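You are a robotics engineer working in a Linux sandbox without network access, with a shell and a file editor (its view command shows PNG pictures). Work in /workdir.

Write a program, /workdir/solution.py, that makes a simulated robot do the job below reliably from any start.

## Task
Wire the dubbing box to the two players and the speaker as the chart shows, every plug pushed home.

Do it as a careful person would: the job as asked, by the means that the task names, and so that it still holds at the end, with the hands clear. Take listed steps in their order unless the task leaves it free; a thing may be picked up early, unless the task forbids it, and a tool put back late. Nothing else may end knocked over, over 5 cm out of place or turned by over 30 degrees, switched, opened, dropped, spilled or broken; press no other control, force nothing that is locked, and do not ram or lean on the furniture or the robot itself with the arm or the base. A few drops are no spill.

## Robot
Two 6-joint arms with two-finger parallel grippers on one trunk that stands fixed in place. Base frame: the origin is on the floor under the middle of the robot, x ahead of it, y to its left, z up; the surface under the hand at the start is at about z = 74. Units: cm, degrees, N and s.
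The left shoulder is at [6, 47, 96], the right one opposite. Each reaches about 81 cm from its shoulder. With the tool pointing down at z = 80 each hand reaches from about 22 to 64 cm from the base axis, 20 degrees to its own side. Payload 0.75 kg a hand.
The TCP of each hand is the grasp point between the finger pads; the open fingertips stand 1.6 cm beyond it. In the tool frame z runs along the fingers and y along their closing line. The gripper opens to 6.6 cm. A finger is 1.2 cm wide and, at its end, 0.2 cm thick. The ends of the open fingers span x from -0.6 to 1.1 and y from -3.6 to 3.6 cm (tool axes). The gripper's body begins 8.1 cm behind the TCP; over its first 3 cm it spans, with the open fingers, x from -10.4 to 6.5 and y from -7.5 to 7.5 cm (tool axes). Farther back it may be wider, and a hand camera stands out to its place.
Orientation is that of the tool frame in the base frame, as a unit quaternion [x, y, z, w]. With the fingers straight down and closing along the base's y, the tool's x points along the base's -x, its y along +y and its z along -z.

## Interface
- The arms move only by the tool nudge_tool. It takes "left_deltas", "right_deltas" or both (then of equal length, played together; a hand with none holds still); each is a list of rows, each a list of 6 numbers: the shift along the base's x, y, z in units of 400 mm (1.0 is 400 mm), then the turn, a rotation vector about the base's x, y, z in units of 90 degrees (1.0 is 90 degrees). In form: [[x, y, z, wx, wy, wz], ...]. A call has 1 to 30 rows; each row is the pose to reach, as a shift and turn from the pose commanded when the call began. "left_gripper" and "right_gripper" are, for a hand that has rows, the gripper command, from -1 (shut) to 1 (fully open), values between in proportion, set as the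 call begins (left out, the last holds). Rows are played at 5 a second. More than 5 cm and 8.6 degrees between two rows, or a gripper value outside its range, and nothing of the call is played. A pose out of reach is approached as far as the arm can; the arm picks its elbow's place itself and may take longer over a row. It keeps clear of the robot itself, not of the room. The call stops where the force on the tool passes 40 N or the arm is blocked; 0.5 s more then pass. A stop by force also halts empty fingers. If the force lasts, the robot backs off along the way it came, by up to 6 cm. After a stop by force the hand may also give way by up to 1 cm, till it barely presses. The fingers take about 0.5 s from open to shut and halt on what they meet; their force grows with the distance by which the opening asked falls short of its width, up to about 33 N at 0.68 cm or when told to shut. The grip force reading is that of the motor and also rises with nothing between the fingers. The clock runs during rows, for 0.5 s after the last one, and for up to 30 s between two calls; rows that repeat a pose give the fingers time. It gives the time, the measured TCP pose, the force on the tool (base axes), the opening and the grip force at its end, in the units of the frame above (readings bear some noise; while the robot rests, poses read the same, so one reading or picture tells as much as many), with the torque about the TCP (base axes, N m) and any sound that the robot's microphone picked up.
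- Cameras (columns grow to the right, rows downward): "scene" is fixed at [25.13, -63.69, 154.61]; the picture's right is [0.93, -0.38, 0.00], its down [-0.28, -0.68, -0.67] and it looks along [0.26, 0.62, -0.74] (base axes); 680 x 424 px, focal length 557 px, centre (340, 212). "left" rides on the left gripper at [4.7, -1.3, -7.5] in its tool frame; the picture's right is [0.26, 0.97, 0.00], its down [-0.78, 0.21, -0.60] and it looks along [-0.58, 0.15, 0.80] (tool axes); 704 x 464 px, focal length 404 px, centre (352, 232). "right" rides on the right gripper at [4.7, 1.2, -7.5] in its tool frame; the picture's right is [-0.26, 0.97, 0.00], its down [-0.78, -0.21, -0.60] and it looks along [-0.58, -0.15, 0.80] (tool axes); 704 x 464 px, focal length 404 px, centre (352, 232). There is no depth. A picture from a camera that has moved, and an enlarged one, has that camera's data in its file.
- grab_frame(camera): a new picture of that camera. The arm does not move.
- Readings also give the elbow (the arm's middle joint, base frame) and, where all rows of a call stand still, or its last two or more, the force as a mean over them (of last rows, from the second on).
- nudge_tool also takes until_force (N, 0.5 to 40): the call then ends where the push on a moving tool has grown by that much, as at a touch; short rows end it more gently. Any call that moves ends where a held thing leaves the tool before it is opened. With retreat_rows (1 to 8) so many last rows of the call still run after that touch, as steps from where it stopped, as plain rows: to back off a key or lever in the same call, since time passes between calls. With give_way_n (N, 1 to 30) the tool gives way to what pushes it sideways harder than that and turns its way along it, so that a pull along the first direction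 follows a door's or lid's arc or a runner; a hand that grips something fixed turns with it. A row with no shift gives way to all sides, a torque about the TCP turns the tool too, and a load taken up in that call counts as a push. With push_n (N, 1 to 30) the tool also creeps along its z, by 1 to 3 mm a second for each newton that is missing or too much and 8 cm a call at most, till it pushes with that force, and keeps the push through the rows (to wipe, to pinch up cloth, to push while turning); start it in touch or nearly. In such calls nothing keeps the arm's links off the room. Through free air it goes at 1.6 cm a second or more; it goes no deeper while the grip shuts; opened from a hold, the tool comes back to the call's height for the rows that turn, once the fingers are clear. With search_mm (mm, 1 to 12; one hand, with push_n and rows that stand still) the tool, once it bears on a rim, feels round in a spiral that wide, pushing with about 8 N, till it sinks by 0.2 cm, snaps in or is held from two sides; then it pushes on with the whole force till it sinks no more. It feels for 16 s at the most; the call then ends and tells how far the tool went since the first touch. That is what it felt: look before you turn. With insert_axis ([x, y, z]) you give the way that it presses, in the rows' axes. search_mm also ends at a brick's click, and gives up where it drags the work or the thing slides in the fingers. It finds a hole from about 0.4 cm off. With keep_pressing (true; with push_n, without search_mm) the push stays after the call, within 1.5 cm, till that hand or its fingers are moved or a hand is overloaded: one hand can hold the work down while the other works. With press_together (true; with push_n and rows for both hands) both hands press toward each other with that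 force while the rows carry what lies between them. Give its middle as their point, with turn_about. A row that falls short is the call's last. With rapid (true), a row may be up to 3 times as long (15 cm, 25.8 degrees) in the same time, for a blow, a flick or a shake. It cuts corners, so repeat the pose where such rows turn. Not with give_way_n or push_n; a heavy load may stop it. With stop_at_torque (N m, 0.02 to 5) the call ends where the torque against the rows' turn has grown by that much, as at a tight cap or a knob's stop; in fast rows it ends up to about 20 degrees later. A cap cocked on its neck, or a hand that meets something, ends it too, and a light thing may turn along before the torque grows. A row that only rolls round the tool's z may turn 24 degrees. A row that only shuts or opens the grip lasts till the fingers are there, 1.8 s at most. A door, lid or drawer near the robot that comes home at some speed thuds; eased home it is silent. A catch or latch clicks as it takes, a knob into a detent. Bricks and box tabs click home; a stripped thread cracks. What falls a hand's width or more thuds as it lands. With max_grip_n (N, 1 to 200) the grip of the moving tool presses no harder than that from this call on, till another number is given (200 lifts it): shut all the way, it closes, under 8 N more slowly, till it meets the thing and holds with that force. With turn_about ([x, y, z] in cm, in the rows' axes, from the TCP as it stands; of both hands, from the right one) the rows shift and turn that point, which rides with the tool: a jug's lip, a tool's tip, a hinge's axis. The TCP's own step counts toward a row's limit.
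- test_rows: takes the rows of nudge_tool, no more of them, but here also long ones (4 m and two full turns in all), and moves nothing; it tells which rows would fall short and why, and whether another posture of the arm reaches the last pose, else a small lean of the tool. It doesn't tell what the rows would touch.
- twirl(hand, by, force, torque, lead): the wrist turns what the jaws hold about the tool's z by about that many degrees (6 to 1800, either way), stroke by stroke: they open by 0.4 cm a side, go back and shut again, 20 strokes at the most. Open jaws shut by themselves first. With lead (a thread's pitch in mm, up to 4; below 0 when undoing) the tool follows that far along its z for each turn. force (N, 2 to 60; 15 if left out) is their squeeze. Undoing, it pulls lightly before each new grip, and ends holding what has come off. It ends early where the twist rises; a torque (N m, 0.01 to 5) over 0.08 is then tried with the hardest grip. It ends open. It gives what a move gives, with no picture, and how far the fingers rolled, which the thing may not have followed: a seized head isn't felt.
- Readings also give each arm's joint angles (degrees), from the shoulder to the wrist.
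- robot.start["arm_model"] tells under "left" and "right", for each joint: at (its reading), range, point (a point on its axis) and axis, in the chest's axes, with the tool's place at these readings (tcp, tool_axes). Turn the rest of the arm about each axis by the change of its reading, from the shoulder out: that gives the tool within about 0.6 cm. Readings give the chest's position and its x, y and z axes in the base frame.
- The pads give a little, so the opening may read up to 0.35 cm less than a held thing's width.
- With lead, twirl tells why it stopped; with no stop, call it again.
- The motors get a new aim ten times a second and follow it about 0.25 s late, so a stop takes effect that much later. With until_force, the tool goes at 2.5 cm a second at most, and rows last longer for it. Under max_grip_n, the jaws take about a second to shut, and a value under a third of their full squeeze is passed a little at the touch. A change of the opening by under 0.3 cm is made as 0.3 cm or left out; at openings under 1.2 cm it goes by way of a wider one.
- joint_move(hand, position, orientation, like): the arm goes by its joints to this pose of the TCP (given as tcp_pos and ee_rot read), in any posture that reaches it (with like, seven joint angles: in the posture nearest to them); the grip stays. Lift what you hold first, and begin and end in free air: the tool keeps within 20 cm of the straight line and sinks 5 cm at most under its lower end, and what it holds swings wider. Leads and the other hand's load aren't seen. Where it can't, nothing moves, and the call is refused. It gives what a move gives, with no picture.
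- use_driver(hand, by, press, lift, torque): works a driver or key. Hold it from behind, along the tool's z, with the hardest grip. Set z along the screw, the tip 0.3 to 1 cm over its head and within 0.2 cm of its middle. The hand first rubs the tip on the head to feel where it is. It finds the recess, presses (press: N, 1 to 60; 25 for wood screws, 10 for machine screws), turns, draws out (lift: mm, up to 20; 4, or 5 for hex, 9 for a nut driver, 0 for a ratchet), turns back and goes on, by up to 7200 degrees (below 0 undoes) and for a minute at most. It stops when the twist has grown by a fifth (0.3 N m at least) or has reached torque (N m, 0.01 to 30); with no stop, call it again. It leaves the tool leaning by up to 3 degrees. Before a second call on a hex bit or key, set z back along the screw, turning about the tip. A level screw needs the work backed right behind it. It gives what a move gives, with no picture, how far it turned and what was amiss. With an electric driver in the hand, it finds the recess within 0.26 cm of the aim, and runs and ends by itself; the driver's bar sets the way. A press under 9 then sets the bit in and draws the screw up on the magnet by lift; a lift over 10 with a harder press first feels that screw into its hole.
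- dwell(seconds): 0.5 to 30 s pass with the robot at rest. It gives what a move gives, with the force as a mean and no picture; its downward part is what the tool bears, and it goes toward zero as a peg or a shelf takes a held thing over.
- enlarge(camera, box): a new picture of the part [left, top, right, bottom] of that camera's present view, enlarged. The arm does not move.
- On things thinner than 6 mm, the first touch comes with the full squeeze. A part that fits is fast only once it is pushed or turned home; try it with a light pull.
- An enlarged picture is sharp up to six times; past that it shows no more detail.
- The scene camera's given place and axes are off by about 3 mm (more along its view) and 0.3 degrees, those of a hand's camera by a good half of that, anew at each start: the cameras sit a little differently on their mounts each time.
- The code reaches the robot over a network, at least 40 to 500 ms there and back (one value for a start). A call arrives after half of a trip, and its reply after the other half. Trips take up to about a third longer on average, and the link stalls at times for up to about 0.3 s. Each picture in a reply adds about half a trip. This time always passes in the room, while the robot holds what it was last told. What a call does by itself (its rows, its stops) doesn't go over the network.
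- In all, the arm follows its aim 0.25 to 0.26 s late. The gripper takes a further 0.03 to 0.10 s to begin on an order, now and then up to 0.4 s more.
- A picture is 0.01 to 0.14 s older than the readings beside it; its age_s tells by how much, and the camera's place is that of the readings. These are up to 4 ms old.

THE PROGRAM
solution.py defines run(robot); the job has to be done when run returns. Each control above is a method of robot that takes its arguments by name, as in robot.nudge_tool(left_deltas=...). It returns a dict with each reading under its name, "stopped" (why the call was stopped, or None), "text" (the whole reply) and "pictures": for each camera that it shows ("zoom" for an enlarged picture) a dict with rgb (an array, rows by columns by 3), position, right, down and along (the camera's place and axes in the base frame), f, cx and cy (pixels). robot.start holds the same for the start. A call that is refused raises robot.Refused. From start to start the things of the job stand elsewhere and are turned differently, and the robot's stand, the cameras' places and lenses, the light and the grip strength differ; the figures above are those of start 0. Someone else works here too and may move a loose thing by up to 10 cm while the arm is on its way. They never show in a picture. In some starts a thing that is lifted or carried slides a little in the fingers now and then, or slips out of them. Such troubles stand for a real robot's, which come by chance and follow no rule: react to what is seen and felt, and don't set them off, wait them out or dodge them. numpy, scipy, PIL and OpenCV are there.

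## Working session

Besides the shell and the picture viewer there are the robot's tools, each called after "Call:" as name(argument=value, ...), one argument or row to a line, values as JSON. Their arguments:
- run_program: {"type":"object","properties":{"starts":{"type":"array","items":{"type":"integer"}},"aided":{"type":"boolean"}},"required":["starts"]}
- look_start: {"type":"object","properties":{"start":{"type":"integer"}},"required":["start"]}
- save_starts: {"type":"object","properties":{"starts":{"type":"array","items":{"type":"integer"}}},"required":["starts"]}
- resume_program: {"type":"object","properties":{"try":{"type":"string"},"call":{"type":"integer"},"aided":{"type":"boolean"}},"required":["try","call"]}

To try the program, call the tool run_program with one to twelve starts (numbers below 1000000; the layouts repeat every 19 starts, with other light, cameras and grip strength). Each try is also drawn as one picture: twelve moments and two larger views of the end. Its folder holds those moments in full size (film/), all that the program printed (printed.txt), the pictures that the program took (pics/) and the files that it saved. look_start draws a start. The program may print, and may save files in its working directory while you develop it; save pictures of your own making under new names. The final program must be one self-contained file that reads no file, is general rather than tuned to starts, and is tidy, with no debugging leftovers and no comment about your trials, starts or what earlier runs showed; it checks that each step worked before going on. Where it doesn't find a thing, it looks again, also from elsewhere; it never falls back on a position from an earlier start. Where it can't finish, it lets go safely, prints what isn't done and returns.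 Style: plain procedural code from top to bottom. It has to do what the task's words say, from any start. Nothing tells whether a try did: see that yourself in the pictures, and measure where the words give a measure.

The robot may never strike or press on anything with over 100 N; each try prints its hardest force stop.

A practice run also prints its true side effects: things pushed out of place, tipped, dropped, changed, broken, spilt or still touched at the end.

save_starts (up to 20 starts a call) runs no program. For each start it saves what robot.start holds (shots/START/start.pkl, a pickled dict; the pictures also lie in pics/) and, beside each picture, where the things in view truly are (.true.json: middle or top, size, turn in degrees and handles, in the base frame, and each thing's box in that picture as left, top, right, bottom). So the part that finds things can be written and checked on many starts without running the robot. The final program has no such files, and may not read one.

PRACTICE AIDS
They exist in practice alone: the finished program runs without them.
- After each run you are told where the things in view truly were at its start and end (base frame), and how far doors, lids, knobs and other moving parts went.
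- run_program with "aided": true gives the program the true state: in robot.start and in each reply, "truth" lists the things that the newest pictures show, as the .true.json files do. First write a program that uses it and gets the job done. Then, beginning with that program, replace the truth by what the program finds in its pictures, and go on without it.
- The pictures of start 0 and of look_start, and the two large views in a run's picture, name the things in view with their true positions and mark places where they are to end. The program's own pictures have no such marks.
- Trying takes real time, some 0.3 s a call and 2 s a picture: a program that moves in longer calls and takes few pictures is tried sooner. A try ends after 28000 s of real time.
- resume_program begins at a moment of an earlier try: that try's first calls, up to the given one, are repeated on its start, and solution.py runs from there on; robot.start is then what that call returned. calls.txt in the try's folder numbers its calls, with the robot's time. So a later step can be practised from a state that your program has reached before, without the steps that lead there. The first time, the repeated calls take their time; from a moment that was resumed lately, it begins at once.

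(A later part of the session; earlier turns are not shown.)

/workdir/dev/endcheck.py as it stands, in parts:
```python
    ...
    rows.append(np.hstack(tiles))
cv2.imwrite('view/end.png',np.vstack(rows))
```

```bash
cd /workdir; cat > dev/endall.py <<'E'
import sys,glob,os,cv2,numpy as np
rows=[]
for s in sys.argv[2:]:
    P=sorted(glob.glob(f'runs/{sys.argv[1]}_start{s}/pics/*.png'), key=lambda p:int(os.path.basename(p).split('_')[0]))
    T=[]
    for p in P[-12:]:
        im=cv2.imread(p); h,w=im.shape[:2]
        t=cv2.resize(im[h//2-140:h//2+10, w//2-52:w//2+52],(156,225),interpolation=cv2.INTER_CUBIC)
        cv2.putText(t,f'{s} {os.path.basename(p)[:-4][:6]}',(2,12),0,0.42,(0,255,255),1); T.append(t)
    rows.append(np.hstack(T))
cv2.imwrite('view/end.png',np.vstack(rows))
E
python3 dev/endall.py 061 298 299 300 301 302 303; cp view/end.png view/end_a.png; python3 dev/endall.py 061 304 305 306 307 308 309
```

```text
(no output)
```

View /workdir/view/end_a.png

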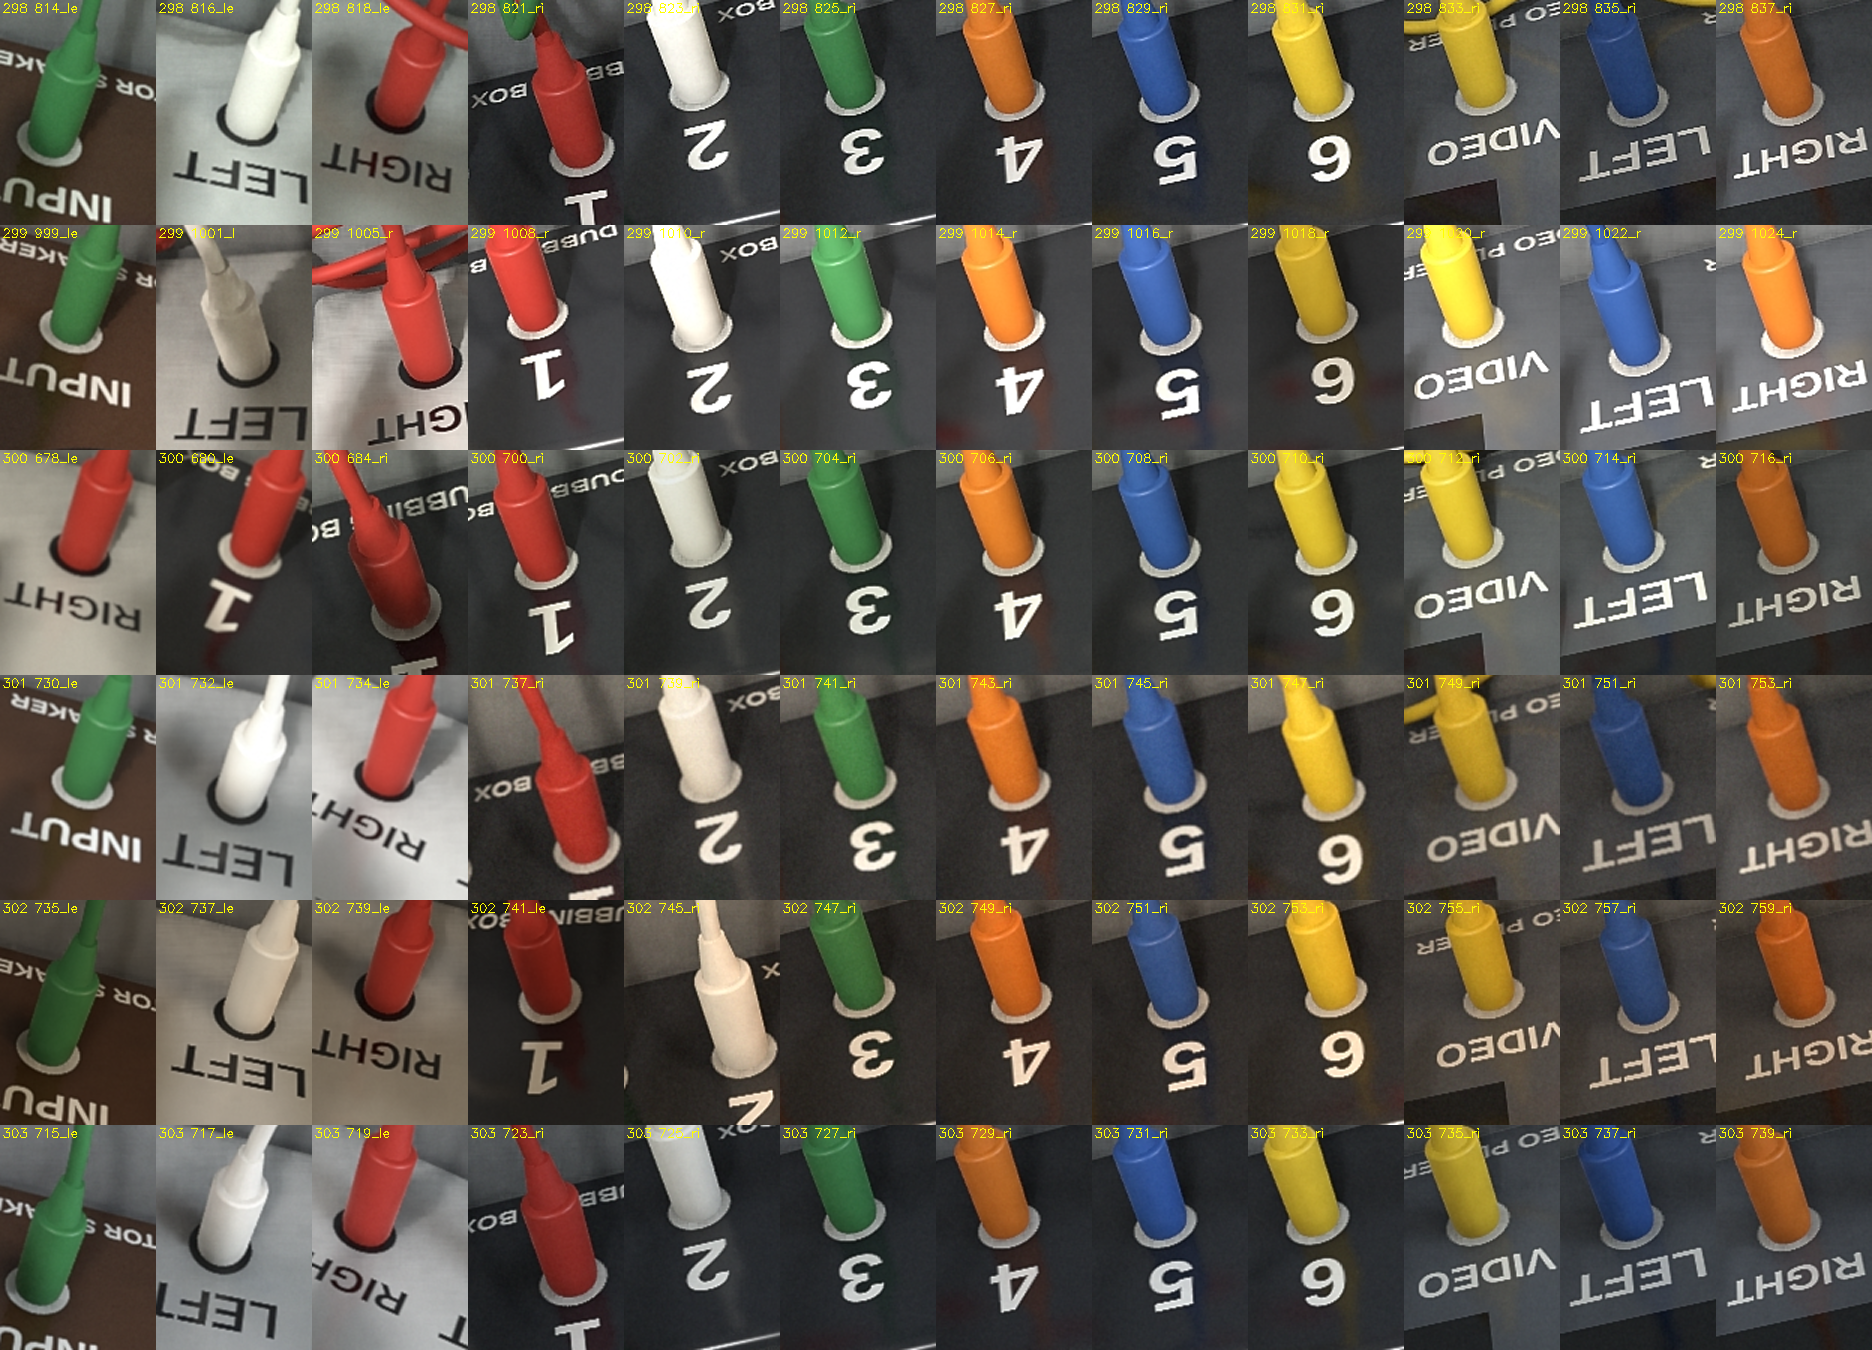

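View /workdir/view/end.png

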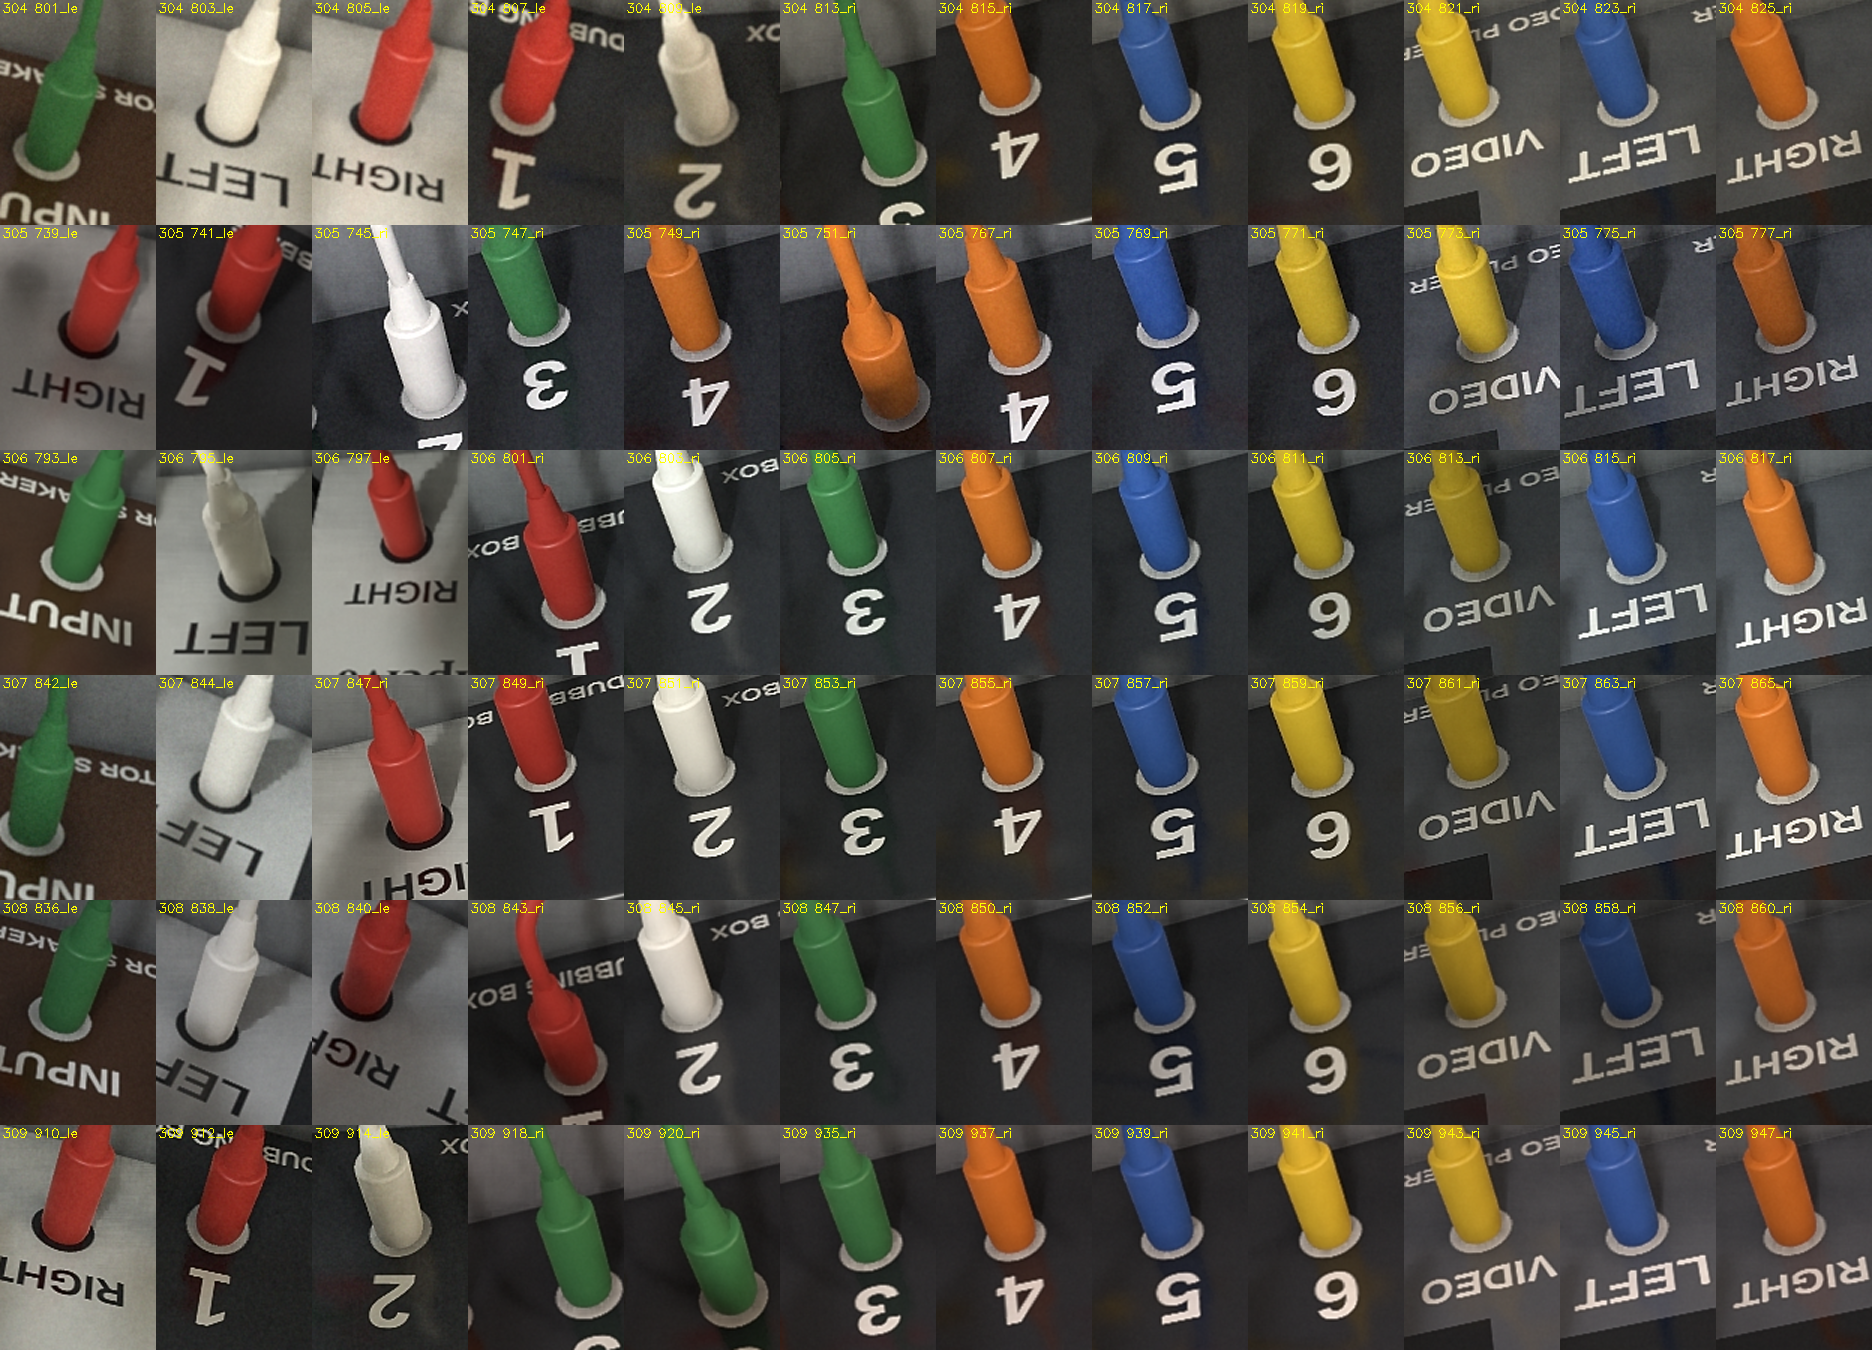

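```bash
cd /workdir && cmp solution.py runs/061_start309/solution.py && cmp solution.py runs/059_start286/solution.py && echo "same file as ran"; grep -n -i -E "DBG|pickle|open\(|truth|start [0-9]|trial" solution.py | head -3; grep -n "^import\|^from" solution.py | xargs; python3 - <<'E'
import cv2
im=cv2.imread('runs/061_start309/film.png'); s=1500/im.shape[1]; cv2.imwrite('view/m.png',cv2.resize(im,None,fx=s,fy=s,interpolation=cv2.INTER_AREA))
E
```

```text
same file as ran
8:from itertools import product 10:import cv2 11:import numpy as np 12:from scipy import ndimage 13:from scipy.optimize import least_squares 14:from scipy.signal import find_peaks 15:from scipy.spatial.transform import Rotation
```

View /workdir/view/m.png

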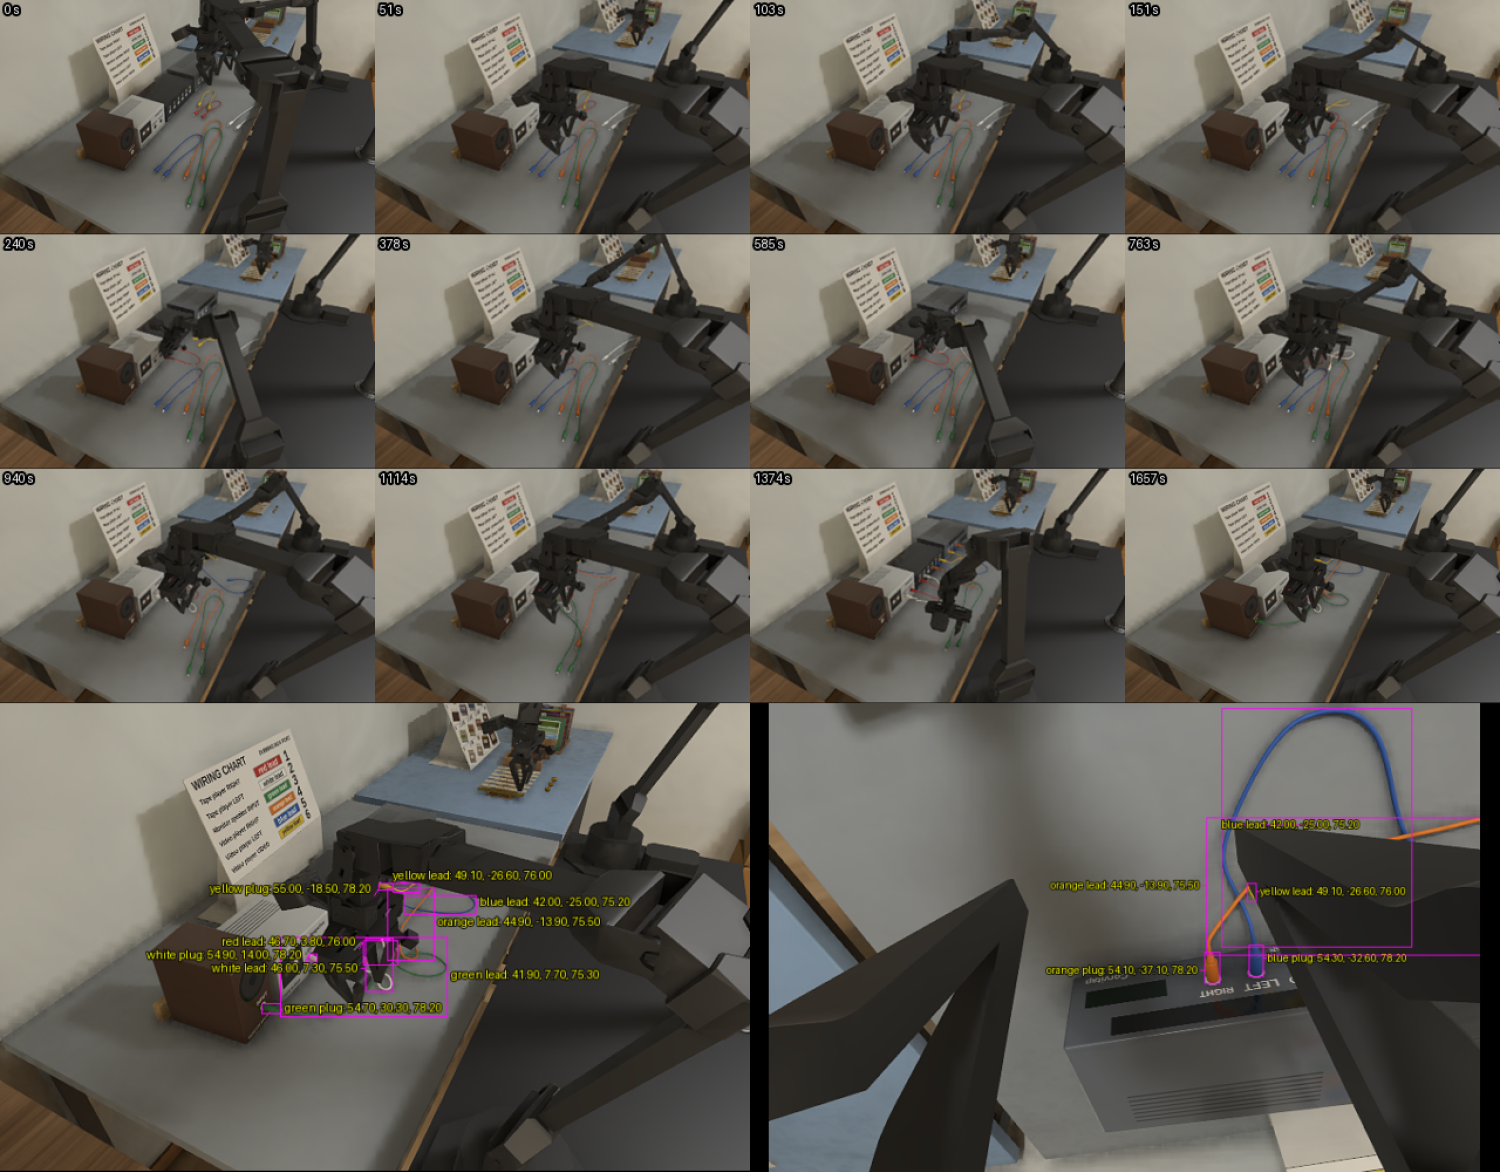

